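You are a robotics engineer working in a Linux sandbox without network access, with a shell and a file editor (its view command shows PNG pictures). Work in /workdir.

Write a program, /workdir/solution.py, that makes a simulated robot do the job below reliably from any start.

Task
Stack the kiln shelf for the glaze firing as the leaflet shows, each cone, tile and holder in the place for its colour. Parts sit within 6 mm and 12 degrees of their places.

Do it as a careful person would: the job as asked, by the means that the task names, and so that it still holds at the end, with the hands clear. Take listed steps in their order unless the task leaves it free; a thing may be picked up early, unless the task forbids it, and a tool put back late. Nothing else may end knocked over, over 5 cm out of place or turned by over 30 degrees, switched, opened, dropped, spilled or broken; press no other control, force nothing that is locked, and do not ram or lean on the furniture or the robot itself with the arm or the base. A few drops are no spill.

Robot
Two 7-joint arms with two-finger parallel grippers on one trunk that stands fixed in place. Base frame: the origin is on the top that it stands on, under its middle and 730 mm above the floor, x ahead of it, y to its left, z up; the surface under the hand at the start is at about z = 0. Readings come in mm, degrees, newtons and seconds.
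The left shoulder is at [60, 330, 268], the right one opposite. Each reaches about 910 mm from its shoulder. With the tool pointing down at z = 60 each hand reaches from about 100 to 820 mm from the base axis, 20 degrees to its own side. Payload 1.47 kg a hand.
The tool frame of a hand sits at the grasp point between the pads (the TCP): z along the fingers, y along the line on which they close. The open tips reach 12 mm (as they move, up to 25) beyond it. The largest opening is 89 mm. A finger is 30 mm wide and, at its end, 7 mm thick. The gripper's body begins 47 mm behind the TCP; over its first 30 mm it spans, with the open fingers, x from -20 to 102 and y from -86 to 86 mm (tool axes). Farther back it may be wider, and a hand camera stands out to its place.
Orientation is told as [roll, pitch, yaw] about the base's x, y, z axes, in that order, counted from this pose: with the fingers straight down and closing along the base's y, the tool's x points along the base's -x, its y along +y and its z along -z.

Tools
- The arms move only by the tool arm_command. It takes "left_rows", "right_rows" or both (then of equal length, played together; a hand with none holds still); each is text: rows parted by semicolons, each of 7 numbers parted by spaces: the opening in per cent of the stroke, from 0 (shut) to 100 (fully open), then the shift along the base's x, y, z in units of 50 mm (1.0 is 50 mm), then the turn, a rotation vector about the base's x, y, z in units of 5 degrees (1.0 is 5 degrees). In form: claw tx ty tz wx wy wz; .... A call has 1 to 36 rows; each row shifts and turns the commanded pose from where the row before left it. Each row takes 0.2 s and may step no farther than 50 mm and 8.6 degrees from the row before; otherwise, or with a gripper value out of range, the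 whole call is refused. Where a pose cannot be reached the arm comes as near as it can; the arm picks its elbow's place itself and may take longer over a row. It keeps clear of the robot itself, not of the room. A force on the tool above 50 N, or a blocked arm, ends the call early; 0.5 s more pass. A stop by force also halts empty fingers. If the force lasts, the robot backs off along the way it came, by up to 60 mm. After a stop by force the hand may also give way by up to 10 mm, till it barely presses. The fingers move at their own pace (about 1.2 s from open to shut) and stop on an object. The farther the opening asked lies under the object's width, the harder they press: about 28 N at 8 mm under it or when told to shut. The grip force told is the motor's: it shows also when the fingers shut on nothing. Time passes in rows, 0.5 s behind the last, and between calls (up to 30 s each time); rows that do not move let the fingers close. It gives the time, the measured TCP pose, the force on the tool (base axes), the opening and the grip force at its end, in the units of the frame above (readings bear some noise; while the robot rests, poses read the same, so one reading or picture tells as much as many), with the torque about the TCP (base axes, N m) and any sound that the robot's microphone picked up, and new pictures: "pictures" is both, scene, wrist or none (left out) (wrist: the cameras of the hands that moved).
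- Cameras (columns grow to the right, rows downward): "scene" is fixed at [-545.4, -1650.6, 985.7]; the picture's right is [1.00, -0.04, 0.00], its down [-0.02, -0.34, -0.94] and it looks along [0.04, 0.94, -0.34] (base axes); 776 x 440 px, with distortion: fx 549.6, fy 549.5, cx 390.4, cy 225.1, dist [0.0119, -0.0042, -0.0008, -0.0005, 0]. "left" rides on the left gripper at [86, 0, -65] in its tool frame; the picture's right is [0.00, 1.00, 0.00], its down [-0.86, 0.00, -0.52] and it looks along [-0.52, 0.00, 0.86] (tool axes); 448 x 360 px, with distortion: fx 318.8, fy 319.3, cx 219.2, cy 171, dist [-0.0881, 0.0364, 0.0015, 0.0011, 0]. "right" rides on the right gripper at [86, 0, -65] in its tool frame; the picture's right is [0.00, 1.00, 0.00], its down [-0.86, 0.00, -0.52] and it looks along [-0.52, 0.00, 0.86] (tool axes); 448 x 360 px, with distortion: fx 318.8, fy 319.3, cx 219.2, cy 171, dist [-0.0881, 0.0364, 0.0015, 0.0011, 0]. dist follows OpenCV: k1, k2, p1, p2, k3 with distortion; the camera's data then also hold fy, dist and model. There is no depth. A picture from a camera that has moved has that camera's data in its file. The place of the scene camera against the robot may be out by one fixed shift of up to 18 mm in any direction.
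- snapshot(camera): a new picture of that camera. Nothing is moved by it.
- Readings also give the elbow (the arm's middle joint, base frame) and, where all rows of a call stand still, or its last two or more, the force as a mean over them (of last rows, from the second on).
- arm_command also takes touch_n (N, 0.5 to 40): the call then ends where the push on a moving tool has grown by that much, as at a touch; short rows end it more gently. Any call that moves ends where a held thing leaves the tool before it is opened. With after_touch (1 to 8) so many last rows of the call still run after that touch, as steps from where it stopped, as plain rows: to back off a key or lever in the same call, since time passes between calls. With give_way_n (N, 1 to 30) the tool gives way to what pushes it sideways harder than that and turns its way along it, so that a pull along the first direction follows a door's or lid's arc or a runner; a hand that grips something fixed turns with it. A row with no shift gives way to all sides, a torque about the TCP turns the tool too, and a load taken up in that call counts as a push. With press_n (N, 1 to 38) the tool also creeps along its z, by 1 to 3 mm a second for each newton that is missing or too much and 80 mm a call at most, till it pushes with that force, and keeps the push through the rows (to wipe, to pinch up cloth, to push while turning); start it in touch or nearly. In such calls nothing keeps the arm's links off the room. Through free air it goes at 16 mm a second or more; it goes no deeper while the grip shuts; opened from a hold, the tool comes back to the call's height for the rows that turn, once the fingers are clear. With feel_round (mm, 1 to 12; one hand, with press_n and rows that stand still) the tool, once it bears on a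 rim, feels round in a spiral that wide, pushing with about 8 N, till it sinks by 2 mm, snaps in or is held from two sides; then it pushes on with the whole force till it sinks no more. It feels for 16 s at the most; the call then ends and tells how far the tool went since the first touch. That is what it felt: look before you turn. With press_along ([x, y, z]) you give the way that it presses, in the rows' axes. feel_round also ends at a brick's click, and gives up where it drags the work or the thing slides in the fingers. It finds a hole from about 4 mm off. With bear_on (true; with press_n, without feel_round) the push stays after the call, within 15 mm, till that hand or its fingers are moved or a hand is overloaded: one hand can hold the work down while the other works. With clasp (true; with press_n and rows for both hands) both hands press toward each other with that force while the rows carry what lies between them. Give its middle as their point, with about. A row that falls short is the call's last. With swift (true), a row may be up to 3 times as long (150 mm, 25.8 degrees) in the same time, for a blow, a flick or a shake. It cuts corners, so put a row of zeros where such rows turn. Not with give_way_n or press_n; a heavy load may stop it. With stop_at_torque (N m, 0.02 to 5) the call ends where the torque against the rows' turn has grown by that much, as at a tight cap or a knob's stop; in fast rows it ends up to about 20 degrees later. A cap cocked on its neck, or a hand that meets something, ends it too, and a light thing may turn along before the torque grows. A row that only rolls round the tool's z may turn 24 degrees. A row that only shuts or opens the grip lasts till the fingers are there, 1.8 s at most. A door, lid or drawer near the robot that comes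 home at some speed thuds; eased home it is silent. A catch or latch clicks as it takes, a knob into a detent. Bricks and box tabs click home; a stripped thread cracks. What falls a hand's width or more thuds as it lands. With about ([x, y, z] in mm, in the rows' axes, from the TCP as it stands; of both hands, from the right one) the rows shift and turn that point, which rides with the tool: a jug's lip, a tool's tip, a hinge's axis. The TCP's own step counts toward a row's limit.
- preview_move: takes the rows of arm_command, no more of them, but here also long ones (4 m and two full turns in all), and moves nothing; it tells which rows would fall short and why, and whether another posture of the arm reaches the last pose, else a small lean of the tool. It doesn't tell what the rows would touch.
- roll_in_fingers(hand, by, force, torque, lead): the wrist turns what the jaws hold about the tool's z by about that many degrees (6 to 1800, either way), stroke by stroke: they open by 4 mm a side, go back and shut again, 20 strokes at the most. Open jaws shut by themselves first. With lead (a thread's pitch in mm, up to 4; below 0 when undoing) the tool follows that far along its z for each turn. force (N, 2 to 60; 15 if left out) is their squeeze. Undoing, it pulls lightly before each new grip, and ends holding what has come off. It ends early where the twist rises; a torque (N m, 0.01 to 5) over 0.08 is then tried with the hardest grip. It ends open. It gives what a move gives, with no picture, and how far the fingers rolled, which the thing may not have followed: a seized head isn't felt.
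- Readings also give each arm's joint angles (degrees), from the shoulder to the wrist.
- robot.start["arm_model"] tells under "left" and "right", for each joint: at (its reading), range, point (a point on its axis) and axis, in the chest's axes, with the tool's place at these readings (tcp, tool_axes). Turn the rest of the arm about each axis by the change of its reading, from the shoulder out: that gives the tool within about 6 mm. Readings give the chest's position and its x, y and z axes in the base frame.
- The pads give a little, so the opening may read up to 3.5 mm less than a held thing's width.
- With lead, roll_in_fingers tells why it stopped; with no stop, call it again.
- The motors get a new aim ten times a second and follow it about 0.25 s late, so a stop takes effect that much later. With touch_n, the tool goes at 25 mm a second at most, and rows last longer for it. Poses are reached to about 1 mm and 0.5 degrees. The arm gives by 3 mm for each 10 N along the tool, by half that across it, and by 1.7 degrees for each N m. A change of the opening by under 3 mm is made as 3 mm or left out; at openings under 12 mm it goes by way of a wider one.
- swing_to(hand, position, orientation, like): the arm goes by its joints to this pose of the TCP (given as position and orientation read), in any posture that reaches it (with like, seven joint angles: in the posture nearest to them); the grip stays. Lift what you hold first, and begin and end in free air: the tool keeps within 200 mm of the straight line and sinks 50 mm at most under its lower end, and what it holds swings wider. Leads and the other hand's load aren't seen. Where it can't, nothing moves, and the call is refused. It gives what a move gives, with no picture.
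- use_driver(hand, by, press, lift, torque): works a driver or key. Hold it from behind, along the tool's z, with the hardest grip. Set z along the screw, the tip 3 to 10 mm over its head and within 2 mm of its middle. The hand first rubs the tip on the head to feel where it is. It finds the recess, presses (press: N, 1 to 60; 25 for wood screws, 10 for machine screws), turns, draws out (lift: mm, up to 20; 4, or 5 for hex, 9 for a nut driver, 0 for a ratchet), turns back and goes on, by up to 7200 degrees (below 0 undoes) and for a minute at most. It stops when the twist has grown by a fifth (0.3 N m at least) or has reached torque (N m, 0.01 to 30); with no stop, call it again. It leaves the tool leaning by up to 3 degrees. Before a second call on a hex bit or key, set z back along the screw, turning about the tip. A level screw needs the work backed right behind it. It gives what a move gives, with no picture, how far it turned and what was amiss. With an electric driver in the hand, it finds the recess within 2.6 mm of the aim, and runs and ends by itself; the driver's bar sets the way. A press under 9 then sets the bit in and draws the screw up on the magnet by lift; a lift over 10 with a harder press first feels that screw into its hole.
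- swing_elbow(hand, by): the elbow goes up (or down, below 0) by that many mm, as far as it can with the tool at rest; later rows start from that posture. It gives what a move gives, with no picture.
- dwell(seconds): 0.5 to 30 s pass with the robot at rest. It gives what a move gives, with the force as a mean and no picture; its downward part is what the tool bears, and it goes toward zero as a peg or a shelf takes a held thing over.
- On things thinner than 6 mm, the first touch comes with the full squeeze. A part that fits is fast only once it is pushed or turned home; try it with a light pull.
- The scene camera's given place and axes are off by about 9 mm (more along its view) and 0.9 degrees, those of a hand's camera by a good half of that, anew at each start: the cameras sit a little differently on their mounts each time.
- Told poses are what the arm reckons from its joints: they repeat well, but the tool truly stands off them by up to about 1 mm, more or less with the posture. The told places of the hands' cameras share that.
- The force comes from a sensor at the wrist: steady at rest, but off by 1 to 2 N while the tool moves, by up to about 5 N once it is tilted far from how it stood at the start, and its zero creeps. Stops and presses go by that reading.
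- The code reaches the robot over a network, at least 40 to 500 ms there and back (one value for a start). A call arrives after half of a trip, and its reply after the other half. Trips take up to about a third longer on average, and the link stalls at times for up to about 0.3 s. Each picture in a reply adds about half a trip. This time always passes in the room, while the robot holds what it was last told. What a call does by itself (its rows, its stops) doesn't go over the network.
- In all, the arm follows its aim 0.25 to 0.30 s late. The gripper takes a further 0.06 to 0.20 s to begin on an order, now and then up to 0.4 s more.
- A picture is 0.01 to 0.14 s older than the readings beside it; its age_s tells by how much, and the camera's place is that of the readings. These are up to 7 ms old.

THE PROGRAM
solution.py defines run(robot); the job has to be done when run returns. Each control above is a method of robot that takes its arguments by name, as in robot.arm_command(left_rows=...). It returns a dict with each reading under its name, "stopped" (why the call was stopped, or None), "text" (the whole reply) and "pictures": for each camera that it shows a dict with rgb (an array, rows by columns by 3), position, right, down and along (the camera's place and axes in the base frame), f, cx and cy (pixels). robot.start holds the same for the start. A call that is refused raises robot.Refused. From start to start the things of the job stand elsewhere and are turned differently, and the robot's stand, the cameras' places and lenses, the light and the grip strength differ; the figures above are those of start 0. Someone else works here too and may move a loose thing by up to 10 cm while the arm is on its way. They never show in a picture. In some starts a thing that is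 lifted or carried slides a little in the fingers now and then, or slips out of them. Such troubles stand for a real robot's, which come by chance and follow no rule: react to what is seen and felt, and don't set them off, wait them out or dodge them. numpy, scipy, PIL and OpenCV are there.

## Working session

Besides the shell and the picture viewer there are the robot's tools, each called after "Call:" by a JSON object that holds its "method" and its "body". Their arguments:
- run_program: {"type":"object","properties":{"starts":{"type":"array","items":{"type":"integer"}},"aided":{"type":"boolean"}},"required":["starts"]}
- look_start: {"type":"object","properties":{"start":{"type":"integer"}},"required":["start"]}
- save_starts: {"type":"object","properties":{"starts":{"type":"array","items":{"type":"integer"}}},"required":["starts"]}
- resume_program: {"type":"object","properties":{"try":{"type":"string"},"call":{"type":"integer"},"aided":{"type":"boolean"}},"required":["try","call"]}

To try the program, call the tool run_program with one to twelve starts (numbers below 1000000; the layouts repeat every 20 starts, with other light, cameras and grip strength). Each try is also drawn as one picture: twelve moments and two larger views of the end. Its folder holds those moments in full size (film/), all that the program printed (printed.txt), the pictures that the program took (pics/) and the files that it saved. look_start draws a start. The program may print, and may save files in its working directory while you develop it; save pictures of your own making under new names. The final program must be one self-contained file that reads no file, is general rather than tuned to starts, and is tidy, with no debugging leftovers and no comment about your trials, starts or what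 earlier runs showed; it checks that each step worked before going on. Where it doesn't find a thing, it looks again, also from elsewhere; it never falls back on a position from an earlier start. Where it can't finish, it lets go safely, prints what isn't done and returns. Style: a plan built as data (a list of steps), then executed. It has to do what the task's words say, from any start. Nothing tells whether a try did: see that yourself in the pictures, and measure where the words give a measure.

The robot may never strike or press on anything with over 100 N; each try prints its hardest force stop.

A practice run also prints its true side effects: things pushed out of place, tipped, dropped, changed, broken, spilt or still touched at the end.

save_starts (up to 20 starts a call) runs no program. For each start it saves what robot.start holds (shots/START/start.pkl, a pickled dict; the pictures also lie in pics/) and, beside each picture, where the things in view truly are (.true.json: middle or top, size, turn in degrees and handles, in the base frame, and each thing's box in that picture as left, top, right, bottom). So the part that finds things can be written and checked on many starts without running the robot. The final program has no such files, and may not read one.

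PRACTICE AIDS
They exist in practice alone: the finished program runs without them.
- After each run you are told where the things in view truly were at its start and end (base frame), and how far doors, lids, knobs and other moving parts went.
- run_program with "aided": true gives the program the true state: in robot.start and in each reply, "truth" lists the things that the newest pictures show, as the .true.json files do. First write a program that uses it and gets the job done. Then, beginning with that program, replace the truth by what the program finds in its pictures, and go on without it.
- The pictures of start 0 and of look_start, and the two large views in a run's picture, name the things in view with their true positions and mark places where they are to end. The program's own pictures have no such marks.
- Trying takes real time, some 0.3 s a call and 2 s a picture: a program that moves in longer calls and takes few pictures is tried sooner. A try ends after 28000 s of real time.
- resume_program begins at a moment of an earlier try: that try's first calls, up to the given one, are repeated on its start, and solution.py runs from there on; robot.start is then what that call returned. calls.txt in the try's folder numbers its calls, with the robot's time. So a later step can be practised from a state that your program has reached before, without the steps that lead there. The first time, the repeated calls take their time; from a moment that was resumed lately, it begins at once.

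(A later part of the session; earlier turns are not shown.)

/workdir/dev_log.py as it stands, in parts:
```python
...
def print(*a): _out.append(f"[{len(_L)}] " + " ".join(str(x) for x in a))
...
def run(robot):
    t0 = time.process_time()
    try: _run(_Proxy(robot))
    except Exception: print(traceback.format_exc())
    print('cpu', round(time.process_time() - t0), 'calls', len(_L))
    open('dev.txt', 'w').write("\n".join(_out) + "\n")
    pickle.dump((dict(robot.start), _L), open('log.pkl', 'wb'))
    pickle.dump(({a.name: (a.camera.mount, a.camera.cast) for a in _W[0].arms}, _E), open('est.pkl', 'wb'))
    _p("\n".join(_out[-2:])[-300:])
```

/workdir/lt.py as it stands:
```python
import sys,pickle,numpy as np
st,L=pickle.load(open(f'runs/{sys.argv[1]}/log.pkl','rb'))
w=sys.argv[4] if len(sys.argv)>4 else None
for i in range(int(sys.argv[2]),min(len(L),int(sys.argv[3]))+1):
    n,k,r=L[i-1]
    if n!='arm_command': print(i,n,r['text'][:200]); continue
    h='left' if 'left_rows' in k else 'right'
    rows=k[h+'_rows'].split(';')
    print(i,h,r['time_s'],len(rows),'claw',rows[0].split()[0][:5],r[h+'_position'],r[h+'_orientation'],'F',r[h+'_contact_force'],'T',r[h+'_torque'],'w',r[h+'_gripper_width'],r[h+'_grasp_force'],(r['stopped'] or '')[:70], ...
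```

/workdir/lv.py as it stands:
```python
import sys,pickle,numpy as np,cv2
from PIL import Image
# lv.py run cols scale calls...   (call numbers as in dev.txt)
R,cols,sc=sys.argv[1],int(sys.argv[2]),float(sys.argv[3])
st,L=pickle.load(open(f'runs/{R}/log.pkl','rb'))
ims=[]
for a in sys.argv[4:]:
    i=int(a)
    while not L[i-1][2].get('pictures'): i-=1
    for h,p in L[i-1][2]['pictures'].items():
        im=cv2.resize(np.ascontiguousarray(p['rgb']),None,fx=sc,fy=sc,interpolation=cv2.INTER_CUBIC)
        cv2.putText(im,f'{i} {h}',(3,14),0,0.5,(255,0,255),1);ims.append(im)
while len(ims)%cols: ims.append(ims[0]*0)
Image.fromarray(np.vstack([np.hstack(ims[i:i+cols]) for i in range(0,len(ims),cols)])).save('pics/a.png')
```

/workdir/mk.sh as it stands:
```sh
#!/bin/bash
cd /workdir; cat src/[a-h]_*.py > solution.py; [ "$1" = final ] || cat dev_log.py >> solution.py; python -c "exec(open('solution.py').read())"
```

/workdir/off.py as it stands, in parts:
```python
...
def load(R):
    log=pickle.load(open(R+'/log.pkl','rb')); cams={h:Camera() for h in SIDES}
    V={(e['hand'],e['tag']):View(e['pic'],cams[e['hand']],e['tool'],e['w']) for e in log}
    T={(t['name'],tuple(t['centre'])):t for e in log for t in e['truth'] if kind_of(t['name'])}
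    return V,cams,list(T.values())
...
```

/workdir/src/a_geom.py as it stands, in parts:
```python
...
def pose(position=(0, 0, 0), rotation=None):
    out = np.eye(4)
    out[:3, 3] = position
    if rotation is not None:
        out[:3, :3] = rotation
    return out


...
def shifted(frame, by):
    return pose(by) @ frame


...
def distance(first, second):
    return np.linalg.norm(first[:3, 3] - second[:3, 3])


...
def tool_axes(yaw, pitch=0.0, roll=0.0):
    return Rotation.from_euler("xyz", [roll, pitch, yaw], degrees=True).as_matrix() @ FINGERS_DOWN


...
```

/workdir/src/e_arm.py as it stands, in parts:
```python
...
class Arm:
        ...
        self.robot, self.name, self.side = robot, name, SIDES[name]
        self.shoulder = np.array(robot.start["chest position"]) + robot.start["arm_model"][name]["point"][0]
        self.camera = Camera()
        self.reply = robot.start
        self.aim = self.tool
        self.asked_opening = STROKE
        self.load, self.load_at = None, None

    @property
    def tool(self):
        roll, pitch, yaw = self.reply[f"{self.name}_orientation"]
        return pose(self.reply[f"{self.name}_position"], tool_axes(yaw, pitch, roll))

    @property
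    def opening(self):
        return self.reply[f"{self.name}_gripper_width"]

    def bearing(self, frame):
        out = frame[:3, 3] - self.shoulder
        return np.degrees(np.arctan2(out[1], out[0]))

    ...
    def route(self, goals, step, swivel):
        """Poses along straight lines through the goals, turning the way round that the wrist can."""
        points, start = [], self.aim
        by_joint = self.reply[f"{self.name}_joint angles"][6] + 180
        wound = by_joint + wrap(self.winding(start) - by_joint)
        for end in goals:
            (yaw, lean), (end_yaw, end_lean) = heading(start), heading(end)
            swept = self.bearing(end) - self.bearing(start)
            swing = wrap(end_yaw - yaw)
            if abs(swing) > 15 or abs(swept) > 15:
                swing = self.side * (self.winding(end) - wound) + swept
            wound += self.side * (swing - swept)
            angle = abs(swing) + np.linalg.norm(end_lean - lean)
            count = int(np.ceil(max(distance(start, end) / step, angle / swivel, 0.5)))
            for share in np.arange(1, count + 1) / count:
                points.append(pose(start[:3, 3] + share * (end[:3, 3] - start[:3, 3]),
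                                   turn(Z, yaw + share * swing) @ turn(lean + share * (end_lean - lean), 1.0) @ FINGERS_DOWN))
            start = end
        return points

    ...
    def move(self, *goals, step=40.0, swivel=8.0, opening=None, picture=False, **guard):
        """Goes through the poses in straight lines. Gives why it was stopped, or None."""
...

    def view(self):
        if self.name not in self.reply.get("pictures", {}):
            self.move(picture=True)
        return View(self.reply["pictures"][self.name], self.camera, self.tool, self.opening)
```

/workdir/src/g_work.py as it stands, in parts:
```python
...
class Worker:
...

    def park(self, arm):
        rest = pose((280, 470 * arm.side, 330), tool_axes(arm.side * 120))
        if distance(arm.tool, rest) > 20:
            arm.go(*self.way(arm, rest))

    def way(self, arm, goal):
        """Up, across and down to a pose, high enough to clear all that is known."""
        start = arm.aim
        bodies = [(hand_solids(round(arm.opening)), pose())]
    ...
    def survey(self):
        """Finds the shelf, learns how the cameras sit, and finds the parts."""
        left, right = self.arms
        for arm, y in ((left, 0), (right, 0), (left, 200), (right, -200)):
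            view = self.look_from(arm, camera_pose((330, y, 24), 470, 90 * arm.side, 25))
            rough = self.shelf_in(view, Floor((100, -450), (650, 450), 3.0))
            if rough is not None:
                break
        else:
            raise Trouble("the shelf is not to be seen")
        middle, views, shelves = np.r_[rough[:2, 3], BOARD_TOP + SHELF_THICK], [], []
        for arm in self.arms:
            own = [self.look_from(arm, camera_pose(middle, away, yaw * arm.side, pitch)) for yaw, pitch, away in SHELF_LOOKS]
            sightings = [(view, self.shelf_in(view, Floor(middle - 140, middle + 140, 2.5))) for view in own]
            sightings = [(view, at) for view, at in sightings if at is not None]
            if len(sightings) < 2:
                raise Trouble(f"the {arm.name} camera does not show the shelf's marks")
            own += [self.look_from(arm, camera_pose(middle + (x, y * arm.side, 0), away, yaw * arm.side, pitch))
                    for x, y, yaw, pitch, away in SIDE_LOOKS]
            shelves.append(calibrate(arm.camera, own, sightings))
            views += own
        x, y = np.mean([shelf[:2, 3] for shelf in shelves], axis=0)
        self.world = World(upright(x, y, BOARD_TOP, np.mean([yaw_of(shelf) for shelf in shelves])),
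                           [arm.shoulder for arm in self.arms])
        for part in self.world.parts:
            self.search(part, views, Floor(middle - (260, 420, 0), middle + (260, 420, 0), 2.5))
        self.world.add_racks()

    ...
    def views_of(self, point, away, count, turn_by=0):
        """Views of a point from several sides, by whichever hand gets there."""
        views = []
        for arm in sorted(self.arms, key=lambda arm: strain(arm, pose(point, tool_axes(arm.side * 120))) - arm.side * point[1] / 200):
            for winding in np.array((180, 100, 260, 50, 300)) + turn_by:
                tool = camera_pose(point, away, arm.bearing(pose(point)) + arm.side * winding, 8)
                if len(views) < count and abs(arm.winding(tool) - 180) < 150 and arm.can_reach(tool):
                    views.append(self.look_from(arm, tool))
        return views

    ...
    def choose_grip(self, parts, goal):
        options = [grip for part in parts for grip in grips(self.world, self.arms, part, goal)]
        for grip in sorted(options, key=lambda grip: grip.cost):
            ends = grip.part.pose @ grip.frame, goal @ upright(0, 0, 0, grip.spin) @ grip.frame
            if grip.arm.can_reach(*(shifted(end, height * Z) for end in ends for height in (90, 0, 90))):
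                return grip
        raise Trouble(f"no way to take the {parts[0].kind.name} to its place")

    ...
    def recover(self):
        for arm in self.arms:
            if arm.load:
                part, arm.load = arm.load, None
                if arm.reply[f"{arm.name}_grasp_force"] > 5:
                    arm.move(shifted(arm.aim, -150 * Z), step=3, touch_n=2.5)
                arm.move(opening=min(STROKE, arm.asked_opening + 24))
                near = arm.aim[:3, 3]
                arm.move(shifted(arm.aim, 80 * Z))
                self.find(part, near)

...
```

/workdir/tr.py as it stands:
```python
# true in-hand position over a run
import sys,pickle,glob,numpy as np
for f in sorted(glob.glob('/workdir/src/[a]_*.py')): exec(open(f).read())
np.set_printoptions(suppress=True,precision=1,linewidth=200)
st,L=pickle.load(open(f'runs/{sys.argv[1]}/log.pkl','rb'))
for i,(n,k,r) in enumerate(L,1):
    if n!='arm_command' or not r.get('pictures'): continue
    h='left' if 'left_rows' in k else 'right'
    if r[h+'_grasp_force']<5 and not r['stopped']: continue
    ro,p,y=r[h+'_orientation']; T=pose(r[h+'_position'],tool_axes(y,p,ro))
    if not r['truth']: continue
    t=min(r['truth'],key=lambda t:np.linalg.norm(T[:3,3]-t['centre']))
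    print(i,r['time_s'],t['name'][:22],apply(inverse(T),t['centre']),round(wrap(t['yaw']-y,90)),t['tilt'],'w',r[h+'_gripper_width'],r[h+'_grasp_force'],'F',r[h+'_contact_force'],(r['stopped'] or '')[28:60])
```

```bash
cd /workdir && python - <<'EOF'
import pickle,numpy as np
np.set_printoptions(suppress=True,precision=2,linewidth=200)
st,L=pickle.load(open('/workdir/runs/012_start2/log.pkl','rb'))
for h in ('left','right'):
    for k,v in st['arm_model'][h].items(): print(h,k,v)
for i,(n,k,r) in enumerate(L[:43],1):
    if n=='arm_command':
        h='left' if 'left_rows' in k else 'right'
        print(i,h,r[h+'_position'],r[h+'_orientation'][2],r[h+'_joint angles'],r[h+'_elbow'])
EOF
cat runs/012_start0/printed.txt | head; ls runs/012_start0 runs/012_start0/film
```

```text
left at [39.96, -11.3, -0.72, 117.0, -0.13, 74.31, -140.69]
left range [[-175.0, 175.0], [-116.0, 118.0], [-175.0, 175.0], [-3.0, 181.0], [-175.0, 175.0], [-95.0, 178.0], [-175.0, 175.0]]
left point [[60.0, 330.0, 0.0], [60.0, 330.0, 0.0], [16.0, 366.9, 287.4], [55.9, 334.3, 297.6], [327.4, 112.4, 279.6], [327.4, 112.4, 279.6], [386.2, 64.2, 182.6]]
left axis [[0.0, 0.0, -1.0], [0.6422, 0.7665, 0.0], [0.1503, -0.1259, -0.9806], [0.6328, 0.7743, -0.0025], [-0.7451, 0.6097, 0.2705], [0.6332, 0.774, -0.0003], [0.0003, 0.0002, 1.0]]
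left slides [False, False, False, False, False, False, False]
left tcp [386.1, 64.2, 32.8]
left tool_axes [[-1.0, -0.0003, 0.0003], [-0.0003, 1.0, -0.0002], [-0.0003, -0.0002, -1.0]]
right at [71.35, -52.64, -38.54, 127.52, -29.92, 97.06, -138.53]
right range [[-175.0, 175.0], [-116.0, 118.0], [-175.0, 175.0], [-3.0, 181.0], [-175.0, 175.0], [-95.0, 178.0], [-175.0, 175.0]]
right point [[60.0, -330.0, 0.0], [60.0, -330.0, 0.0], [-14.5, -550.7, 177.8], [24.5, -537.5, 210.5], [298.5, -346.8, 319.4], [298.5, -346.8, 319.4], [355.5, -296.4, 222.5]]
right axis [[0.0, 0.0, 1.0], [-0.9475, 0.3199, 0.0], [-0.2542, -0.7531, 0.6068], [-0.6202, 0.6084, 0.4952], [0.7434, 0.6573, 0.1235], [-0.6624, 0.7491, 0.0002], [0.0003, 0.0006, -1.0]]
right slides [False, False, False, False, False, False, False]
right tcp [355.5, -296.4, 72.7]
right tool_axes [[-1.0, -0.0003, -0.0003], [-0.0003, 1.0, 0.0006], [0.0003, 0.0006, -1.0]]
1 right [280.3, -470.5, 329.6] -120.0 [21.4, -54.9, -31.4, 134.4, -25.3, 95.6, -60.5] [-129.1, -434.1, 473.0]
2 left [330.7, 1.2, 396.1] 90.2 [32.9, -24.1, 6.4, 119.4, 23.4, 69.4, -56.1] [-3.1, 363.9, 557.1]
3 left [345.9, -77.8, 208.2] 20.1 [39.9, 10.4, 9.6, 107.7, 13.5, 67.9, -116.2] [134.0, 257.0, 547.1]
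4 left [355.9, -112.3, 194.4] 90.1 [48.0, 10.6, 7.6, 110.8, 1.9, 54.4, -35.6] [124.9, 247.0, 547.1]
5 left [348.8, -72.2, 198.2] 160.0 [49.1, -2.9, 8.8, 130.8, -19.1, 37.6, 51.6] [78.2, 297.0, 563.1]
6 left [392.8, -36.2, 190.5] -135.1 [43.3, 7.0, 4.7, 114.8, -0.8, 58.3, 93.2] [121.0, 266.8, 552.1]
7 left [391.8, 165.5, 294.0] -179.8 [45.5, -32.6, -12.2, 138.9, -17.0, 61.6, 41.3] [-13.0, 420.1, 542.8]
8 left [354.8, 177.9, 296.3] 90.1 [73.1, -56.1, -44.8, 142.1, -17.8, 67.4, -46.9] [31.0, 553.0, 463.1]
9 left [337.4, 118.7, 266.5] 50.1 [94.3, -39.9, -47.7, 133.1, -23.9, 76.3, -70.3] [111.1, 488.0, 515.2]
10 left [278.9, 470.3, 329.9] 120.2 [45.8, -69.8, -37.5, 132.1, -37.1, 108.6, -42.4] [-99.0, 539.0, 408.0]
11 right [345.2, -71.3, 208.0] -19.9 [74.4, -10.7, -37.1, 129.0, 6.6, 67.6, -124.8] [87.1, -351.1, 564.0]
12 right [356.4, -36.2, 194.3] -89.9 [66.5, -10.9, -22.7, 134.5, -0.6, 52.2, -45.7] [75.0, -345.2, 565.0]
13 right [349.3, -77.2, 198.3] -160.0 [45.5, -26.7, -1.4, 153.8, -15.1, 35.4, 35.1] [1.0, -390.8, 553.0]
14 right [393.3, -112.7, 190.4] 135.0 [32.9, -11.2, 0.2, 135.4, 0.0, 55.7, 78.1] [55.9, -332.9, 566.1]
15 right [391.4, -314.7, 293.6] -180.0 [32.1, -45.6, -22.0, 145.2, -21.2, 64.7, 21.2] [-78.0, -439.9, 507.9]
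16 right [355.2, -326.6, 296.4] -89.9 [60.7, -67.8, -50.7, 137.2, -24.4, 84.7, -61.0] [-31.2, -576.0, 409.1]
17 right [337.5, -268.6, 266.0] -50.0 [77.4, -61.2, -45.9, 139.7, -34.0, 90.6, -80.3] [44.9, -571.0, 441.1]
19 right [397.6, 81.3, 145.5] -173.6 [81.2, 19.6, -33.5, 109.6, 13.1, 54.4, 35.2] [110.0, -196.1, 528.9]
20 right [385.1, 79.8, 95.8] -173.6 [80.6, 22.6, -31.0, 114.4, 15.6, 47.0, 34.4] [112.3, -182.2, 521.0]
21 right [385.3, 79.8, 55.0] -173.6 [80.0, 27.6, -30.0, 115.3, 20.1, 42.0, 31.3] [116.1, -160.7, 506.7]
22 right [385.6, 79.9, 55.2] -173.6 [80.0, 27.6, -30.0, 115.3, 20.1, 42.0, 31.3] [116.1, -160.7, 506.7]
23 right [384.6, 80.4, 70.7] -173.6 [80.7, 25.7, -30.8, 115.1, 18.5, 43.9, 32.5] [114.0, -169.0, 512.9]
24 right [412.6, -154.9, 78.8] 90.0 [85.3, 1.6, -58.7, 143.8, 2.2, 35.5, 114.9] [108.2, -297.8, 560.2]
25 right [413.1, -153.9, 72.6] 90.1 [84.9, 3.5, -58.0, 143.9, 5.1, 34.4, 112.7] [107.9, -287.9, 559.0]
26 right [412.8, -154.2, 67.0] 90.0 [89.0, 5.8, -61.7, 144.0, 9.0, 33.6, 109.8] [107.0, -277.1, 557.1]
27 right [412.8, -154.2, 67.0] 90.0 [89.0, 5.8, -61.7, 144.0, 9.0, 33.6, 109.8] [107.0, -277.1, 557.1]
28 right [412.7, -154.4, 108.2] 90.1 [88.3, -7.0, -61.9, 142.4, -9.5, 41.3, 123.6] [106.0, -342.0, 562.0]
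29 right [412.9, -174.6, 147.7] 90.1 [81.0, -17.0, -56.0, 140.9, -18.5, 50.3, 128.2] [94.0, -394.0, 557.1]
31 right [279.7, -470.9, 330.7] -120.2 [84.2, -95.0, -29.9, 126.6, -48.4, 138.1, -12.6] [56.1, -627.0, 288.0]
32 left [366.8, 187.0, 145.7] 41.5 [94.9, -46.5, -65.4, 147.1, -46.5, 65.5, -76.4] [124.1, 523.0, 486.1]
33 left [376.1, 196.3, 96.0] 41.6 [98.9, -42.9, -76.7, 149.0, -52.4, 56.9, -76.3] [140.0, 510.9, 490.9]
34 left [376.5, 195.7, 54.2] 41.5 [105.9, -39.3, -88.1, 150.1, -57.6, 48.6, -74.0] [161.1, 493.0, 495.9]
35 left [376.7, 195.5, 54.5] 41.5 [105.9, -39.3, -88.0, 150.1, -57.6, 48.6, -74.0] [161.1, 493.0, 495.9]
36 left [376.6, 196.0, 70.4] 41.5 [102.6, -40.2, -83.3, 149.9, -55.3, 51.3, -75.2] [151.0, 498.9, 496.1]
37 left [413.3, 5.4, 78.0] 90.2 [161.5, -31.9, -115.7, 123.2, -39.2, 48.9, -19.7] [239.9, 340.1, 504.9]
38 left [413.2, 4.7, 71.9] 90.2 [162.5, -32.7, -116.7, 123.1, -40.1, 48.4, -19.1] [244.1, 338.8, 501.8]
39 left [413.3, 4.8, 66.7] 90.2 [163.0, -33.3, -117.5, 123.3, -41.0, 47.9, -18.5] [247.0, 338.1, 500.2]
40 left [413.3, 4.8, 66.7] 90.2 [163.0, -33.3, -117.5, 123.3, -41.0, 47.9, -18.5] [247.0, 338.1, 500.2]
41 left [413.4, 5.2, 107.6] 90.1 [157.5, -29.6, -110.4, 122.3, -35.9, 52.3, -21.7] [226.9, 346.0, 513.9]
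42 left [414.1, -15.0, 148.4] 90.2 [158.6, -27.8, -107.6, 117.0, -31.6, 58.1, -23.0] [219.1, 338.0, 519.9]
ver()
    ~~~~~~~~~~~~~~^^
  File "solution.py", line 1201, in recover
    self.find(part, near)
    ~~~~~~~~~^^^^^^^^^^^^
  File "solution.py", line 1097, in find
    raise Trouble(f"the {part.kind.name} is not to be seen")
<run_path>.Trouble: the blue tile is not to be seen

[179] cpu 30 calls 179
runs/012_start0:
calls.txt
dev.txt
est.pkl
film
film.png
log.pkl
pics
printed.txt
solution.py

runs/012_start0/film:
00_0s.png
01_24s.png
02_55s.png
03_82s.png
04_102s.png
05_132s.png
06_161s.png
07_211s.png
08_251s.png
09_295s.png
10_374s.png
11_422s.png
```

```bash
cd /workdir && python - <<'EOF'
s=open('src/e_arm.py').read()
s=s.replace('''    def bearing(self, frame):''','''    @property
    def joints(self):
        return self.reply[f"{self.name}_joint angles"]

    def bearing(self, frame):''',1).replace('''self.reply[f"{self.name}_joint angles"][6] + 180''','self.joints[6] + 180')
s=s.replace('''    def view(self):''','''    def swing(self, position, yaw):
        """Goes by the joints to a pose with the fingers down, in the posture with the elbow straight up."""
        goal = pose(position, tool_axes(yaw))
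        like = [-self.side * self.bearing(goal), -45, 0, 135, 0, 85, self.winding(goal) - 180]
        self.reply = self.robot.swing_to(hand=self.name, position=list(position), orientation=[0, 0, yaw], like=like)
        self.aim = self.tool

    def view(self):''')
open('src/e_arm.py','w').write(s)
s=open('src/g_work.py').read()
i=s.index('    def park');j=s.index('    def way')
s=s[:i]+'''    def park(self, arm):
        """Takes an arm out of the way, and undoes the twist that its elbow gathers along straight lines."""
        rest = (300, 450 * arm.side, 330)
        if distance(arm.tool, pose(rest)) > 20:
            arm.move(shifted(arm.aim, max(0, 260 - arm.aim[2, 3]) * Z))
            arm.swing(rest, arm.side * 150)

'''+s[j:]
s=s.replace('''        options = [grip for part in parts''','''        for arm in self.arms:
            self.park(arm)
        options = [grip for part in parts''')
s=s.replace('''            for winding in np.array((180''','''            if len(views) < count:
                for each in self.arms:
                    self.park(each)
            for winding in np.array((180''')
s=s.replace('''if arm.reply[f"{arm.name}_grasp_force"] > 5:''','''if arm.reply[f"{arm.name}_grasp_force"] > 5 and arm.opening > arm.asked_opening + 3:''')
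open('src/g_work.py','w').write(s)
s=open('dev_log.py').read()
s=s.replace("""_p("\\n".join(_out[-2:])[-300:])""","""_p("\\n".join(_out[-2:])[-120:])""")
open('dev_log.py','w').write(s)
EOF
./mk.sh
```

```text
(no output)
```

Call:
{"method": "run_program", "body": {"starts": [2,3,5,6,7,8], "aided": true}}

```text
start 2: the program ran to its end; ended at 197 s after 76 calls; force stops 0; side effects: none; picture: runs/013_start2/film.png
truly, at the start (base frame, mm): kiln prop middle [378.0, 195.0, 40.0], turned -139.0 degrees; kiln prop middle [386.0, 80.0, 40.0], turned -174.0 degrees; narrow kiln bat middle [463.0, 140.0, 27.0], turned -90.0 degrees; test setter middle [197.0, 132.0, 21.0], turned -76.0 degrees; pink witness cone middle [238.0, -280.0, 45.0], turned -90.0 degrees; yellow witness cone middle [238.0, -340.0, 45.0], turned -90.0 degrees; white witness cone middle [238.0, -220.0, 45.0], turned -90.0 degrees; pale blue glaze tile middle [318.0, -315.0, 42.0], turned -90.0 degrees; unfired blue phone holder middle [492.0, -259.0, 32.0], turned -103.0 degrees; pale green glaze tile middle [318.0, -245.0, 42.0], turned -90.0 degrees; unfired green phone holder middle [526.0, -112.0, 29.0], turned 100.0 degrees; marked kiln shelf middle [353.0, -75.0, 18.0], turned -90.0 degrees; kiln load ware board middle [353.0, -75.0, 11.0], turned -90.0 degrees; glaze load leaflet middle [628.0, 195.0, 133.0], turned -90.0 degrees
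truly, at the end (base frame, mm): kiln prop middle [394.0, 49.0, 31.0], turned -90.0 degrees; kiln prop middle [413.0, -155.0, 52.0], turned 90.0 degrees; narrow kiln bat middle [464.0, 140.0, 27.0], turned -89.0 degrees; test setter middle [197.0, 132.0, 21.0], turned -76.0 degrees; pink witness cone middle [238.0, -280.0, 45.0], turned -90.0 degrees; yellow witness cone middle [238.0, -340.0, 45.0], turned -90.0 degrees; white witness cone middle [238.0, -220.0, 45.0], turned -90.0 degrees; pale blue glaze tile middle [318.0, -315.0, 42.0], turned -90.0 degrees; unfired blue phone holder middle [492.0, -259.0, 32.0], turned -103.0 degrees; pale green glaze tile middle [318.0, -245.0, 42.0], turned -90.0 degrees; unfired green phone holder middle [526.0, -112.0, 29.0], turned 100.0 degrees; marked kiln shelf middle [353.0, -75.0, 18.0], turned -90.0 degrees
 Trouble(f"the {part.kind.name} is not to be seen")
<run_path>.Trouble: the prop is not to be seen

[76] cpu 15 calls 76

start 3: the program ran to its end; ended at 173 s after 66 calls; force stops 0; side effects: none; picture: runs/013_start3/film.png
truly, at the start (base frame, mm): kiln prop middle [302.0, 173.0, 40.0], turned 41.0 degrees; kiln prop middle [290.0, 273.0, 40.0], turned 68.0 degrees; narrow kiln bat middle [413.0, 190.0, 27.0], turned -90.0 degrees; test setter middle [145.0, 188.0, 21.0], turned -134.0 degrees; pink witness cone middle [188.0, -230.0, 45.0], turned -90.0 degrees; yellow witness cone middle [188.0, -290.0, 45.0], turned -90.0 degrees; white witness cone middle [188.0, -170.0, 45.0], turned -90.0 degrees; pale blue glaze tile middle [268.0, -265.0, 42.0], turned -90.0 degrees; unfired blue phone holder middle [378.0, -186.0, 32.0], turned -90.0 degrees; pale green glaze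 tile middle [268.0, -195.0, 42.0], turned -90.0 degrees; unfired green phone holder middle [474.0, -86.0, 30.0], turned 95.0 degrees; glaze load leaflet middle [579.0, 217.0, 133.0], turned -90.0 degrees; marked kiln shelf middle [303.0, -25.0, 18.0], turned -90.0 degrees; kiln load ware board middle [303.0, -25.0, 11.0], turned -90.0 degrees
truly, at the end (base frame, mm): kiln prop middle [363.0, 55.0, 52.0], turned 90.0 degrees; kiln prop middle [364.0, -107.0, 52.0], turned 90.0 degrees; narrow kiln bat middle [413.0, 190.0, 27.0], turned -90.0 degrees; test setter middle [145.0, 188.0, 21.0], turned -134.0 degrees; pink witness cone middle [188.0, -230.0, 45.0], turned -90.0 degrees; yellow witness cone middle [188.0, -290.0, 45.0], turned -90.0 degrees; white witness cone middle [188.0, -170.0, 45.0], turned -90.0 degrees; pale blue glaze tile middle [268.0, -265.0, 42.0], turned -90.0 degrees; unfired blue phone holder middle [338.0, -270.0, 32.0], turned -83.0 degrees; pale green glaze tile middle [268.0, -195.0, 42.0], turned -90.0 degrees; unfired green phone holder middle [474.0, -86.0, 30.0], turned 95.0 degrees; stout former middle [378.0, -699.0, 21.0], turned -90.0 degrees; former rest middle [378.0, -720.0, 6.0], turned -90.0 degrees; glaze load leaflet middle [579.0, 217.0, 133.0], turned -90.0 degrees
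[66] no way to take the blue holder to its place
[66] cpu 23 calls 66

start 5: the program ran to its end; ended at 299 s after 107 calls; force stops 0; side effects: none; picture: runs/013_start5/film.png
truly, at the start (base frame, mm): kiln prop middle [306.0, 283.0, 40.0], turned 75.0 degrees; kiln prop middle [331.0, 124.0, 40.0], turned -76.0 degrees; narrow kiln bat middle [413.0, 190.0, 27.0], turned -90.0 degrees; test setter middle [203.0, 193.0, 21.0], turned -90.0 degrees; pink witness cone middle [188.0, -230.0, 45.0], turned -90.0 degrees; yellow witness cone middle [188.0, -290.0, 45.0], turned -90.0 degrees; white witness cone middle [188.0, -170.0, 45.0], turned -90.0 degrees; pale blue glaze tile middle [268.0, -265.0, 42.0], turned -90.0 degrees; unfired blue phone holder middle [378.0, -186.0, 32.0], turned -90.0 degrees; pale green glaze tile middle [268.0, -195.0, 42.0], turned -90.0 degrees; unfired green phone holder middle [414.0, -299.0, 32.0], turned -105.0 degrees; glaze load leaflet middle [578.0, 245.0, 133.0], turned -90.0 degrees; marked kiln shelf middle [303.0, -25.0, 18.0], turned -90.0 degrees; kiln load ware board middle [303.0, -25.0, 11.0], turned -90.0 degrees
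truly, at the end (base frame, mm): kiln prop middle [363.0, 55.0, 52.0], turned 90.0 degrees; kiln prop middle [363.0, -104.0, 52.0], turned -90.0 degrees; narrow kiln bat middle [364.0, -26.0, 84.0], turned 90.0 degrees; test setter middle [203.0, 193.0, 21.0], turned -90.0 degrees; pink witness cone middle [188.0, -230.0, 45.0], turned -90.0 degrees; yellow witness cone middle [188.0, -290.0, 45.0], turned -90.0 degrees; white witness cone middle [188.0, -170.0, 45.0], turned -90.0 degrees; pale blue glaze tile middle [268.0, -265.0, 42.0], turned -90.0 degrees; unfired blue phone holder middle [362.0, -23.0, 44.0], turned -90.0 degrees; pale green glaze tile middle [268.0, -195.0, 42.0], turned -90.0 degrees; unfired green phone holder middle [363.0, -23.0, 109.0], turned -90.0 degrees; stout former middle [378.0, -699.0, 21.0], turned -90.0 degrees; glaze load leaflet middle [578.0, 245.0, 133.0], turned -90.0 degrees; former rest middle [378.0, -720.0, 6.0], turned -90.0 degrees
[105] the right arm fell short
[107] cpu 18 calls 107

start 6: the program ran to its end; ended at 141 s after 49 calls; force stops 0; side effects: none; picture: runs/013_start6/film.png
truly, at the start (base frame, mm): kiln prop middle [383.0, 301.0, 40.0], turned 171.0 degrees; kiln prop middle [361.0, 191.0, 40.0], turned 30.0 degrees; narrow kiln bat middle [463.0, 240.0, 27.0], turned -90.0 degrees; test setter middle [226.0, 222.0, 21.0], turned 21.0 degrees; white witness cone middle [238.0, -120.0, 45.0], turned -90.0 degrees; pale blue glaze tile middle [318.0, -215.0, 42.0], turned -90.0 degrees; unfired blue phone holder middle [407.0, -122.0, 32.0], turned -179.0 degrees; pale green glaze tile middle [318.0, -145.0, 42.0], turned -90.0 degrees; unfired green phone holder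 middle [496.0, -308.0, 29.0], turned 172.0 degrees; marked kiln shelf middle [353.0, 25.0, 18.0], turned -90.0 degrees; kiln load ware board middle [353.0, 25.0, 11.0], turned -90.0 degrees; glaze load leaflet middle [628.0, 295.0, 133.0], turned -90.0 degrees
truly, at the end (base frame, mm): kiln prop middle [413.0, -55.0, 52.0], turned 90.0 degrees; kiln prop middle [412.0, 105.0, 52.0], turned -90.0 degrees; narrow kiln bat middle [463.0, 240.0, 27.0], turned -90.0 degrees; test setter middle [226.0, 222.0, 21.0], turned 21.0 degrees; yellow witness cone middle [238.0, -240.0, 45.0], turned -90.0 degrees; white witness cone middle [238.0, -120.0, 45.0], turned -90.0 degrees; pale blue glaze tile middle [318.0, -215.0, 42.0], turned -90.0 degrees; unfired blue phone holder middle [407.0, -122.0, 32.0], turned -179.0 degrees; pale green glaze tile middle [318.0, -145.0, 42.0], turned -90.0 degrees; unfired green phone holder middle [496.0, -308.0, 29.0], turned 172.0 degrees; stout former middle [428.0, -649.0, 21.0], turned -90.0 degrees; former rest middle [428.0, -670.0, 6.0], turned -90.0 degrees; black tray middle [238.0, -725.0, 15.0], turned -90.0 degrees; glaze load leaflet middle [628.0, 295.0, 133.0], turned -90.0 degrees
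[49] no way to take the blue holder to its place
[49] cpu 18 calls 49

start 7: the program ran to its end; ended at 250 s after 99 calls; force stops 0; side effects: none; picture: runs/013_start7/film.png
truly, at the start (base frame, mm): kiln prop middle [373.0, 202.0, 40.0], turned -115.0 degrees; kiln prop middle [331.0, 261.0, 40.0], turned 68.0 degrees; narrow kiln bat middle [463.0, 240.0, 27.0], turned -90.0 degrees; pink witness cone middle [238.0, -180.0, 45.0], turned -90.0 degrees; yellow witness cone middle [238.0, -240.0, 45.0], turned -90.0 degrees; white witness cone middle [238.0, -120.0, 45.0], turned -90.0 degrees; pale blue glaze tile middle [318.0, -215.0, 42.0], turned -90.0 degrees; unfired blue phone holder middle [428.0, -136.0, 32.0], turned -90.0 degrees; pale green glaze tile middle [318.0, -145.0, 42.0], turned -90.0 degrees; unfired green phone holder middle [509.0, -226.0, 32.0], turned -81.0 degrees; glaze load leaflet middle [628.0, 295.0, 133.0], turned -90.0 degrees; marked kiln shelf middle [353.0, 25.0, 18.0], turned -90.0 degrees; kiln load ware board middle [353.0, 25.0, 11.0], turned -90.0 degrees
truly, at the end (base frame, mm): kiln prop middle [413.0, 105.0, 52.0], turned 90.0 degrees; kiln prop middle [413.0, -55.0, 52.0], turned 90.0 degrees; narrow kiln bat middle [412.0, 24.0, 84.0], turned 90.0 degrees; test setter middle [253.0, 243.0, 21.0], turned -90.0 degrees; pink witness cone middle [238.0, -180.0, 45.0], turned -90.0 degrees; yellow witness cone middle [238.0, -240.0, 45.0], turned -90.0 degrees; white witness cone middle [238.0, -120.0, 45.0], turned -90.0 degrees; pale blue glaze tile middle [318.0, -215.0, 42.0], turned -90.0 degrees; unfired blue phone holder middle [412.0, 25.0, 44.0], turned -90.0 degrees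; pale green glaze tile middle [318.0, -145.0, 42.0], turned -90.0 degrees; unfired green phone holder middle [509.0, -226.0, 32.0], turned -81.0 degrees; marked kiln shelf middle [353.0, 25.0, 18.0], turned -90.0 degrees; kiln load ware board middle [353.0, 25.0, 11.0], turned -90.0 degrees; stout former middle [428.0, -649.0, 21.0], turned -90.0 degrees; glaze load leaflet middle [628.0, 295.0, 133.0], turned -90.0 degrees; former rest middle [428.0, -670.0, 6.0], turned -90.0 degrees
ine 53, in _answer
Refused: it found no way there; nothing moved

[98] cpu 17 calls 98

start 8: the program ran to its end; ended at 358 s after 169 calls; force stops 0; side effects: none; picture: runs/013_start8/film.png
truly, at the start (base frame, mm): kiln prop middle [308.0, 120.0, 40.0], turned -90.0 degrees; kiln prop middle [349.0, 186.0, 40.0], turned -26.0 degrees; narrow kiln bat middle [413.0, 190.0, 27.0], turned -90.0 degrees; test setter middle [169.0, 136.0, 21.0], turned -5.0 degrees; pink witness cone middle [188.0, -230.0, 45.0], turned -90.0 degrees; yellow witness cone middle [188.0, -290.0, 45.0], turned -90.0 degrees; white witness cone middle [188.0, -170.0, 45.0], turned -90.0 degrees; pale blue glaze tile middle [268.0, -265.0, 42.0], turned -90.0 degrees; unfired blue phone holder middle [378.0, -186.0, 32.0], turned -90.0 degrees; pale green glaze tile middle [268.0, -195.0, 42.0], turned -90.0 degrees; unfired green phone holder middle [474.0, -165.0, 30.0], turned 80.0 degrees; marked kiln shelf middle [303.0, -25.0, 18.0], turned -90.0 degrees; kiln load ware board middle [303.0, -25.0, 11.0], turned -90.0 degrees; glaze load leaflet middle [578.0, 245.0, 133.0], turned -90.0 degrees
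truly, at the end (base frame, mm): kiln prop middle [363.0, -103.0, 52.0], turned -90.0 degrees; kiln prop middle [363.0, 56.0, 52.0], turned -90.0 degrees; narrow kiln bat middle [365.0, -25.0, 84.0], turned 90.0 degrees; test setter middle [249.0, -25.0, 33.0], turned -90.0 degrees; pink witness cone middle [188.0, -230.0, 45.0], turned -90.0 degrees; yellow witness cone middle [188.0, -290.0, 45.0], turned -90.0 degrees; white witness cone middle [188.0, -170.0, 45.0], turned -90.0 degrees; pale blue glaze tile middle [268.0, -265.0, 42.0], turned -90.0 degrees; unfired blue phone holder middle [362.0, -25.0, 44.0], turned -90.0 degrees; pale green glaze tile middle [268.0, -195.0, 42.0], turned -90.0 degrees; unfired green phone holder middle [364.0, -24.0, 109.0], turned -89.0 degrees; stout former middle [378.0, -699.0, 21.0], turned -90.0 degrees; glaze load leaflet middle [578.0, 245.0, 133.0], turned -90.0 degrees; former rest middle [378.0, -720.0, 6.0], turned -90.0 degrees
[169] no way to take the yellow cone to its place
[169] cpu 21 calls 169
```

```bash
cd /workdir && for s in 2 3 5 7; do echo == $s; grep -v -E "^\[1[78]\] search|load |confirm|^ " runs/013_start$s/dev.txt | cut -c1-150 | tail -7; done; python lt.py 013_start2 38 44 prop | cut -c1-250; python lt.py 013_start3 48 50 blue | cut -c1-280;  python lt.py 013_start5 95 101 | cut -c1-250; python lt.py 013_start8 100 112 | cut -c1-200
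```

```text
== 2

During handling of the above exception, another exception occurred:

Traceback (most recent call last):
<run_path>.Trouble: the prop is not to be seen

[76] cpu 15 calls 76
== 3
[50] GRIP blue holder right w 60 yaw -90 lean 0 z 23.4 open 80.0 80.0 cost 0.0
[64] search blue holder 0.82 (array([ 337.3, -270.6,   12. ]), 7, 0)
[64] the jaws did not close on the blue holder as they should
[66] no way to take the blue holder to its place
[66] no way to take the blue holder to its place
[66] no way to take the blue holder to its place
[66] cpu 23 calls 66
== 5
[96] GRIP setter right w 45 yaw -90 lean 0 z 25.9 open 65.0 65.0 cost 1.0
[97] the right arm fell short
[100] GRIP setter right w 45 yaw -90 lean 0 z 25.9 open 65.0 65.0 cost 1.0
[101] the right arm fell short
[104] GRIP setter right w 45 yaw -90 lean 0 z 25.9 open 65.0 65.0 cost 1.0
[105] the right arm fell short
[107] cpu 18 calls 107
== 7
[58] GRIP prop left w 56 yaw -90 lean 0 z 42.7 open 76.0 76.0 cost 0.0
[72] GRIP blue holder right w 60 yaw -90 lean 0 z 23.4 open 80.0 80.0 cost 0.4
[86] GRIP bat left w 58 yaw -90 lean 0 z 17.3 open 78.0 78.0 cost 0.0
[98] Traceback (most recent call last):
Refused: it found no way there; nothing moved

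[98] cpu 17 calls 98
38 left 116.6 2 claw 85.48 [377.4, 194.6, 95.6] [-0.1, -0.1, 41.5] F [-0.6, -0.1, 0.1] T [0.02, -0.1, 0.0] w 76.0 0.2  []
39 left 119.3 10 claw 85.48 [377.3, 194.6, 54.2] [-0.1, -0.1, 41.5] F [-0.3, -0.2, 0.1] T [0.03, -0.03, 0.0] w 76.0 0.1  [([378.0, 195.0, 40.0], -139.0, 0), ([413.0, -155.0, 52.0], 90.0, 0)]
40 left 121.5 1 claw 53.99 [376.9, 195.4, 54.4] [-0.2, -0.2, 41.6] F [0.2, 0.1, -0.1] T [0.0, -0.05, 0.0] w 56.0 26.9  []
41 left 123.2 5 claw 53.99 [376.9, 195.5, 70.9] [-0.2, -0.1, 41.5] F [-0.5, -0.6, -1.0] T [0.1, -0.07, -0.02] w 56.0 27.4  [([378.0, 196.0, 56.0], -139.0, 0), ([413.0, -155.0, 52.0], 90.0, 0)]
42 left 125.8 13 claw 53.99 [407.6, 36.8, 101.9] [0.0, 0.0, 82.2] F [-0.4, -0.4, 0.3] T [0.05, -0.07, 0.0] w 48.4 0.1 stopped in row 10 (left hand): the held thing left the tool; the comma [([394.0, 49.0, 31.0], -90.0, 80), ([413.0, -155.0, 52.0], 90
43 left 127.4 1 claw 80.98 [407.6, 36.8, 101.8] [0.0, 0.0, 82.2] F [-0.2, -0.3, 0.0] T [0.05, -0.03, 0.0] w 72.4 0.0  []
44 left 128.5 2 claw 80.98 [407.7, 36.9, 182.2] [-0.1, 0.1, 82.2] F [-0.5, -1.1, 0.0] T [0.17, -0.06, 0.0] w 72.4 0.1  []
48 left 139.4 3 claw 100.0 [362.7, 35.6, 260.3] [0.2, 0.5, 90.1] F [-0.3, 0.4, 0.2] T [-0.06, -0.06, 0.0] w 88.3 0.1  []
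49 swing_to time_s: 141.1
left_position: [299.8, 450.5, 330.0]
left_orientation: [0.1, 0.1, 150.0]
left_contact_force: [-0.1, -0.2, 0.1]
left_torque: [0.03, -0.02, -0.01]
left_gripper_width: 88.3
left_grasp_force
50 preview_move every row is in reach
95 swing_to time_s: 265.6
left_position: [300.4, 449.3, 330.3]
left_orientation: [0.0, 0.1, 149.9]
left_contact_force: [0.3, -0.2, -0.1]
left_torque: [0.02, 0.05, 0.0]
left_gripper_width: 88.7
left_grasp_force: 0
96 preview_move every row is in reach
97 right 271.8 23 claw 100.0 [203.9, 219.6, 262.2] [-0.1, -0.1, -90.3] F [-0.2, 0.2, 0.1] T [-0.03, -0.02, -0.01] w 88.7 0.0  []
98 right 273.2 1 claw 100.0 [203.9, 219.7, 261.8] [0.0, -0.1, -90.3] F [-0.2, 0.1, 0.0] T [0.0, -0.03, 0.0] w 88.7 0.1  []
99 swing_to time_s: 276.6
left_position: [300.4, 449.3, 330.3]
left_orientation: [0.0, 0.1, 149.9]
left_contact_force: [0.3, -0.1, -0.2]
left_torque: [0.01, 0.05, 0.0]
left_gripper_width: 88.7
left_grasp_force: 0
100 preview_move every row is in reach
101 right 282.8 23 claw 100.0 [203.6, 220.2, 261.5] [-0.1, -0.1, -90.1] F [0.0, 0.0, -0.1] T [0.01, 0.01, 0.0] w 88.7 0.1  []
100 right 279.1 1 claw 68.61 [191.7, 93.4, 97.5] [0.3, -0.1, -27.4] F [0.2, 0.0, 0.1] T [0.0, 0.04, 0.01] w 60.9 0.1  []
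101 right 280.5 2 claw 68.61 [191.8, 93.0, 177.2] [0.4, -0.1, -27.4] F [0.4, -0.1, -0.2] T [0.0, 0.07, 0.01] w 60.9 0.0  []
102 right 282.0 3 claw 68.61 [191.8, 92.9, 259.9] [0.4, -0.1, -27.4] F [-0.3, -0.1, 0.0] T [0.01, -0.04, 0.01] w 60.9 0.0  []
103 swing_to time_s: 284.2
left_position: [300.2, 449.5, 329.9]
left_orientation: [-0.2, 0.1, 150.0]
left_contact_force: [-0.3, 0.1, -0.3]
left_torque: [-0.03, -0.04, 0.0]
left_gripper_width: 88.5
left_grasp_force
104 preview_move every row is in reach
105 left 288.6 15 claw 100.0 [219.9, 42.3, 266.4] [0.0, 7.8, 119.1] F [-0.6, 0.4, -0.1] T [-0.07, -0.1, 0.01] w 88.5 0.1  []
106 preview_move every row is in reach
107 left 292.8 13 claw 100.0 [147.6, 56.5, 266.9] [0.0, 7.9, 38.9] F [-0.3, 0.3, -0.3] T [-0.05, -0.03, 0.01] w 88.5 0.0  []
108 preview_move every row is in reach
109 left 299.0 23 claw 100.0 [245.6, 110.6, 266.3] [0.1, 8.0, -160.9] F [-0.9, 0.2, -0.4] T [-0.04, -0.13, -0.01] w 88.5 0.1  []
110 left 300.6 1 claw 100.0 [245.6, 110.7, 266.3] [0.1, 7.9, -160.9] F [-0.8, 0.2, -0.3] T [-0.04, -0.11, -0.01] w 88.5 0.1  []
111 swing_to time_s: 303.4
left_position: [300.5, 450.4, 329.7]
left_orientation: [0.1, 0.1, 150.0]
left_contact_force: [-0.2, 0.1, -0.2]
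left_torque: [-0.02, -0.03, -0.01]
left_gripper_width: 88.5
left_grasp_forc
112 preview_move every row is in reach
```

```bash
cd /workdir && python lt.py 013_start3 51 56 "blue phone" | cut -c1-250; for s in 7 8; do echo == $s; grep -v -E "^\[1[78]\] search|load |confirm.*True|^ " runs/013_start$s/dev.txt | cut -c1-150 ; done; python tr.py 013_start8 | tail -8; python lt.py 013_start8 93 99 setter | cut -c1-250; python lv.py 013_start3 3 1 51 53 58; cp pics/a.png pics/b.png;  python lv.py 013_start2 3 1 42 49 53; python - <<'EOF'
from PIL import Image
import numpy as np
Image.fromarray(np.vstack([np.array(Image.open(f'/workdir/pics/{n}.png')) for n in 'ba'])).save('/workdir/pics/a.png')
EOF
```

```text
51 right 145.2 15 claw 100.0 [377.5, -167.0, 133.8] [0.3, -0.2, -89.5] F [0.5, 0.2, -0.1] T [-0.04, 0.07, 0.0] w 88.8 0.1  [([378.0, -186.0, 32.0], -90.0, 0)]
52 right 146.5 2 claw 89.98 [378.1, -183.2, 80.4] [0.0, -0.1, -90.5] F [0.6, 0.0, -0.1] T [-0.01, 0.07, 0.01] w 79.9 0.0  []
53 right 149.1 10 claw 89.98 [377.9, -183.1, 35.8] [0.1, -0.1, -90.5] F [0.4, 0.0, 0.1] T [0.0, 0.05, 0.01] w 79.9 0.2  [([338.0, -270.0, 32.0], -83.0, 0)]
54 right 150.7 1 claw 58.49 [377.9, -183.1, 35.9] [0.1, -0.1, -90.5] F [0.3, -0.1, 0.2] T [0.01, 0.04, 0.0] w 51.9 0.0  []
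55 right 151.9 1 claw 89.98 [377.9, -183.0, 35.8] [0.1, -0.1, -90.5] F [0.3, 0.1, 0.4] T [-0.02, 0.04, 0.0] w 79.9 0.1  []
56 right 153.0 2 claw 89.98 [377.4, -183.2, 80.6] [0.2, -0.1, -90.5] F [0.3, 0.1, -0.2] T [-0.02, 0.05, -0.01] w 79.9 0.1  []
== 7
[19] search blue holder 0.74 (array([ 426.7, -137.3,   12. ]), 0, 0)
[19] search green holder 0.8 (array([ 507.5, -226.9,   12. ]), 9, 0)
[19] search setter 0.82 (array([251.8, 242. ,  12. ]), 0, 0)
[19] search bat 0.72 (array([461.5, 238.8,  22. ]), 0, 0)
[19] search prop 0.84 (array([329.6, 259.9,  12. ]), 158, 0)
[19] search prop 0.82 (array([371.7, 201.1,  12. ]), 155, 0)
[19] search blue tile 0.77 (array([ 316.5, -215.2,   12. ]), 0, 0)
[19] search green tile 0.76 (array([ 316.5, -145.5,   12. ]), 0, 0)
[19] search pink cone 0.75 (array([ 236.5, -180.2,   12. ]), 0, 0)
[19] search yellow cone 0.79 (array([ 236.4, -240.1,   12. ]), 0, 0)
[19] search white cone 0.77 (array([ 236.4, -120.4,   12. ]), -1, 0)
[22] GRIP prop left w 56 yaw 68 lean 0 z 42.7 open 76.0 76.0 cost 0.7
[36] GRIP prop left w 56 yaw 65 lean 0 z 42.7 open 76.0 76.0 cost 0.0
[44] the left arm was stopped: stopped in row 2 (left hand): the force on the tool changed by as much as was asked; the commanded pose now lies on the
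[55] search prop 0.81 (array([408.7, 102.3,  24. ]), 0, 0)
[58] GRIP prop left w 56 yaw -90 lean 0 z 42.7 open 76.0 76.0 cost 0.0
[72] GRIP blue holder right w 60 yaw -90 lean 0 z 23.4 open 80.0 80.0 cost 0.4
[86] GRIP bat left w 58 yaw -90 lean 0 z 17.3 open 78.0 78.0 cost 0.0
[98] Traceback (most recent call last):
Refused: it found no way there; nothing moved

[98] cpu 17 calls 98
== 8
[19] search blue holder 0.78 (array([ 379.1, -185.9,   12. ]), 0, 0)
[19] search green holder 0.84 (array([ 469.3, -164.4,   10.1]), 170, 19)
[19] search setter 0.8 (array([169.1, 136. ,  12. ]), 85, 0)
[19] search bat 0.68 (array([413.1, 190.5,  22. ]), 0, 0)
[19] search prop 0.84 (array([349.3, 186.3,  12. ]), 64, 0)
[19] search prop 0.7 (array([308. , 120.3,  12. ]), 0, 0)
[19] search blue tile 0.89 (array([ 268.7, -264.9,   12. ]), 0, 0)
[19] search green tile 0.86 (array([ 268.9, -195. ,   12. ]), 0, 0)
[19] search pink cone 0.84 (array([ 188.7, -230.2,   12. ]), -1, 0)
[19] search yellow cone 0.82 (array([ 188.9, -290.2,   12. ]), 0, 0)
[19] search white cone 0.82 (array([ 188.6, -170.1,   12. ]), -1, 0)
[22] GRIP prop right w 56 yaw -90 lean 0 z 42.7 open 76.0 76.0 cost 0.6
[36] GRIP prop left w 56 yaw 154 lean 0 z 42.7 open 76.0 76.0 cost 0.0
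[50] GRIP blue holder right w 60 yaw -90 lean 0 z 23.4 open 80.0 80.0 cost 0.0
[64] GRIP bat left w 58 yaw -90 lean 0 z 17.3 open 78.0 78.0 cost 0.0
[78] GRIP green holder right w 60 yaw 80 lean 0 z 25.4 open 80.0 80.0 cost 1.0
[93] GRIP setter right w 45 yaw -5 lean 0 z 25.9 open 65.0 65.0 cost 0.0
[99] STOP stopped in row 7 (right hand): the held thing left the tool; the commanded pose is now the measured one
[99] the right arm was stopped: stopped in row 7 (right hand): the held thing left the tool; the commanded pose is now the measured one
[109] search setter 0.84 (array([178.4, 118.8,  12. ]), 74, 0)
[112] GRIP setter right w 45 yaw -16 lean 0 z 25.9 open 65.0 65.0 cost 0.0
[136] no way to take the yellow cone to its place
[147] no way to take the yellow cone to its place
[158] no way to take the yellow cone to its place
[169] no way to take the yellow cone to its place
[169] cpu 21 calls 169
83 235.6 unfired green phone ho [-1.4 -0.2  4.3] 0 18 w 59.1 22.2 F [0.3, -0.1, -1.0] 
85 246.0 unfired green phone ho [-3.3 -0.2  7. ] 1 2 w 59.1 21.4 F [0.3, -0.1, -0.6] 
87 249.5 unfired green phone ho [-2.5 -0.3  6.9] 1 1 w 59.1 21.6 F [-0.4, 0.0, 0.2] ): the force on the tool changed
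98 275.0 test setter [ 1.2 -0.4 16.8] 0 0 w 44.8 22.0 F [0.0, 0.1, -2.0] 
99 277.4 test setter [24.  16.2 76.4] 11 0 w 36.8 0.1 F [0.1, 0.4, 0.3] ): the held thing left the tool;
117 319.1 test setter [ 0.8 -0.2 16.6] 0 0 w 44.8 22.1 F [-0.1, -0.3, -1.9] 
118 323.9 test setter [ 1.   0.7 15.5] 0 0 w 44.8 22.0 F [0.2, -0.1, -1.9] 
120 327.9 test setter [ 0.9  0.9 16.2] 0 0 w 44.8 22.7 F [0.5, -0.2, -1.7] ): the force on the tool changed
93 preview_move every row is in reach
94 right 267.0 25 claw 100.0 [143.6, 139.7, 176.6] [0.1, -0.2, -4.7] F [0.2, -0.4, 0.1] T [0.06, 0.03, 0.01] w 88.9 0.1  [([169.0, 136.0, 21.0], -5.0, 0)]
95 right 268.9 3 claw 73.11 [169.6, 136.5, 61.9] [0.0, -0.2, -4.8] F [-0.1, -0.1, -0.1] T [0.0, 0.01, 0.02] w 64.8 0.0  []
96 right 271.1 6 claw 73.11 [170.5, 136.6, 37.7] [0.0, -0.1, -4.8] F [0.4, 0.0, 0.5] T [0.0, 0.07, 0.01] w 64.8 0.2  [([169.0, 136.0, 21.0], -5.0, 0)]
97 right 273.1 1 claw 41.61 [170.5, 136.5, 37.8] [0.0, -0.1, -4.8] F [0.3, 0.1, 0.3] T [-0.02, -0.01, 0.0] w 44.8 22.3  []
98 right 275.0 5 claw 41.61 [170.2, 136.3, 53.8] [0.0, -0.1, -4.8] F [0.0, 0.1, -2.0] T [0.0, 0.0, 0.01] w 44.8 22.0  [([169.0, 136.0, 37.0], -5.0, 0)]
99 right 277.4 20 claw 41.61 [191.6, 93.3, 97.4] [0.3, -0.1, -27.4] F [0.1, 0.4, 0.3] T [-0.05, 0.02, 0.01] w 36.8 0.1 stopped in row 7 (right hand): the held thing left the tool; the comma [([178.0, 119.0, 21.0], -16.0, 0)]
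```

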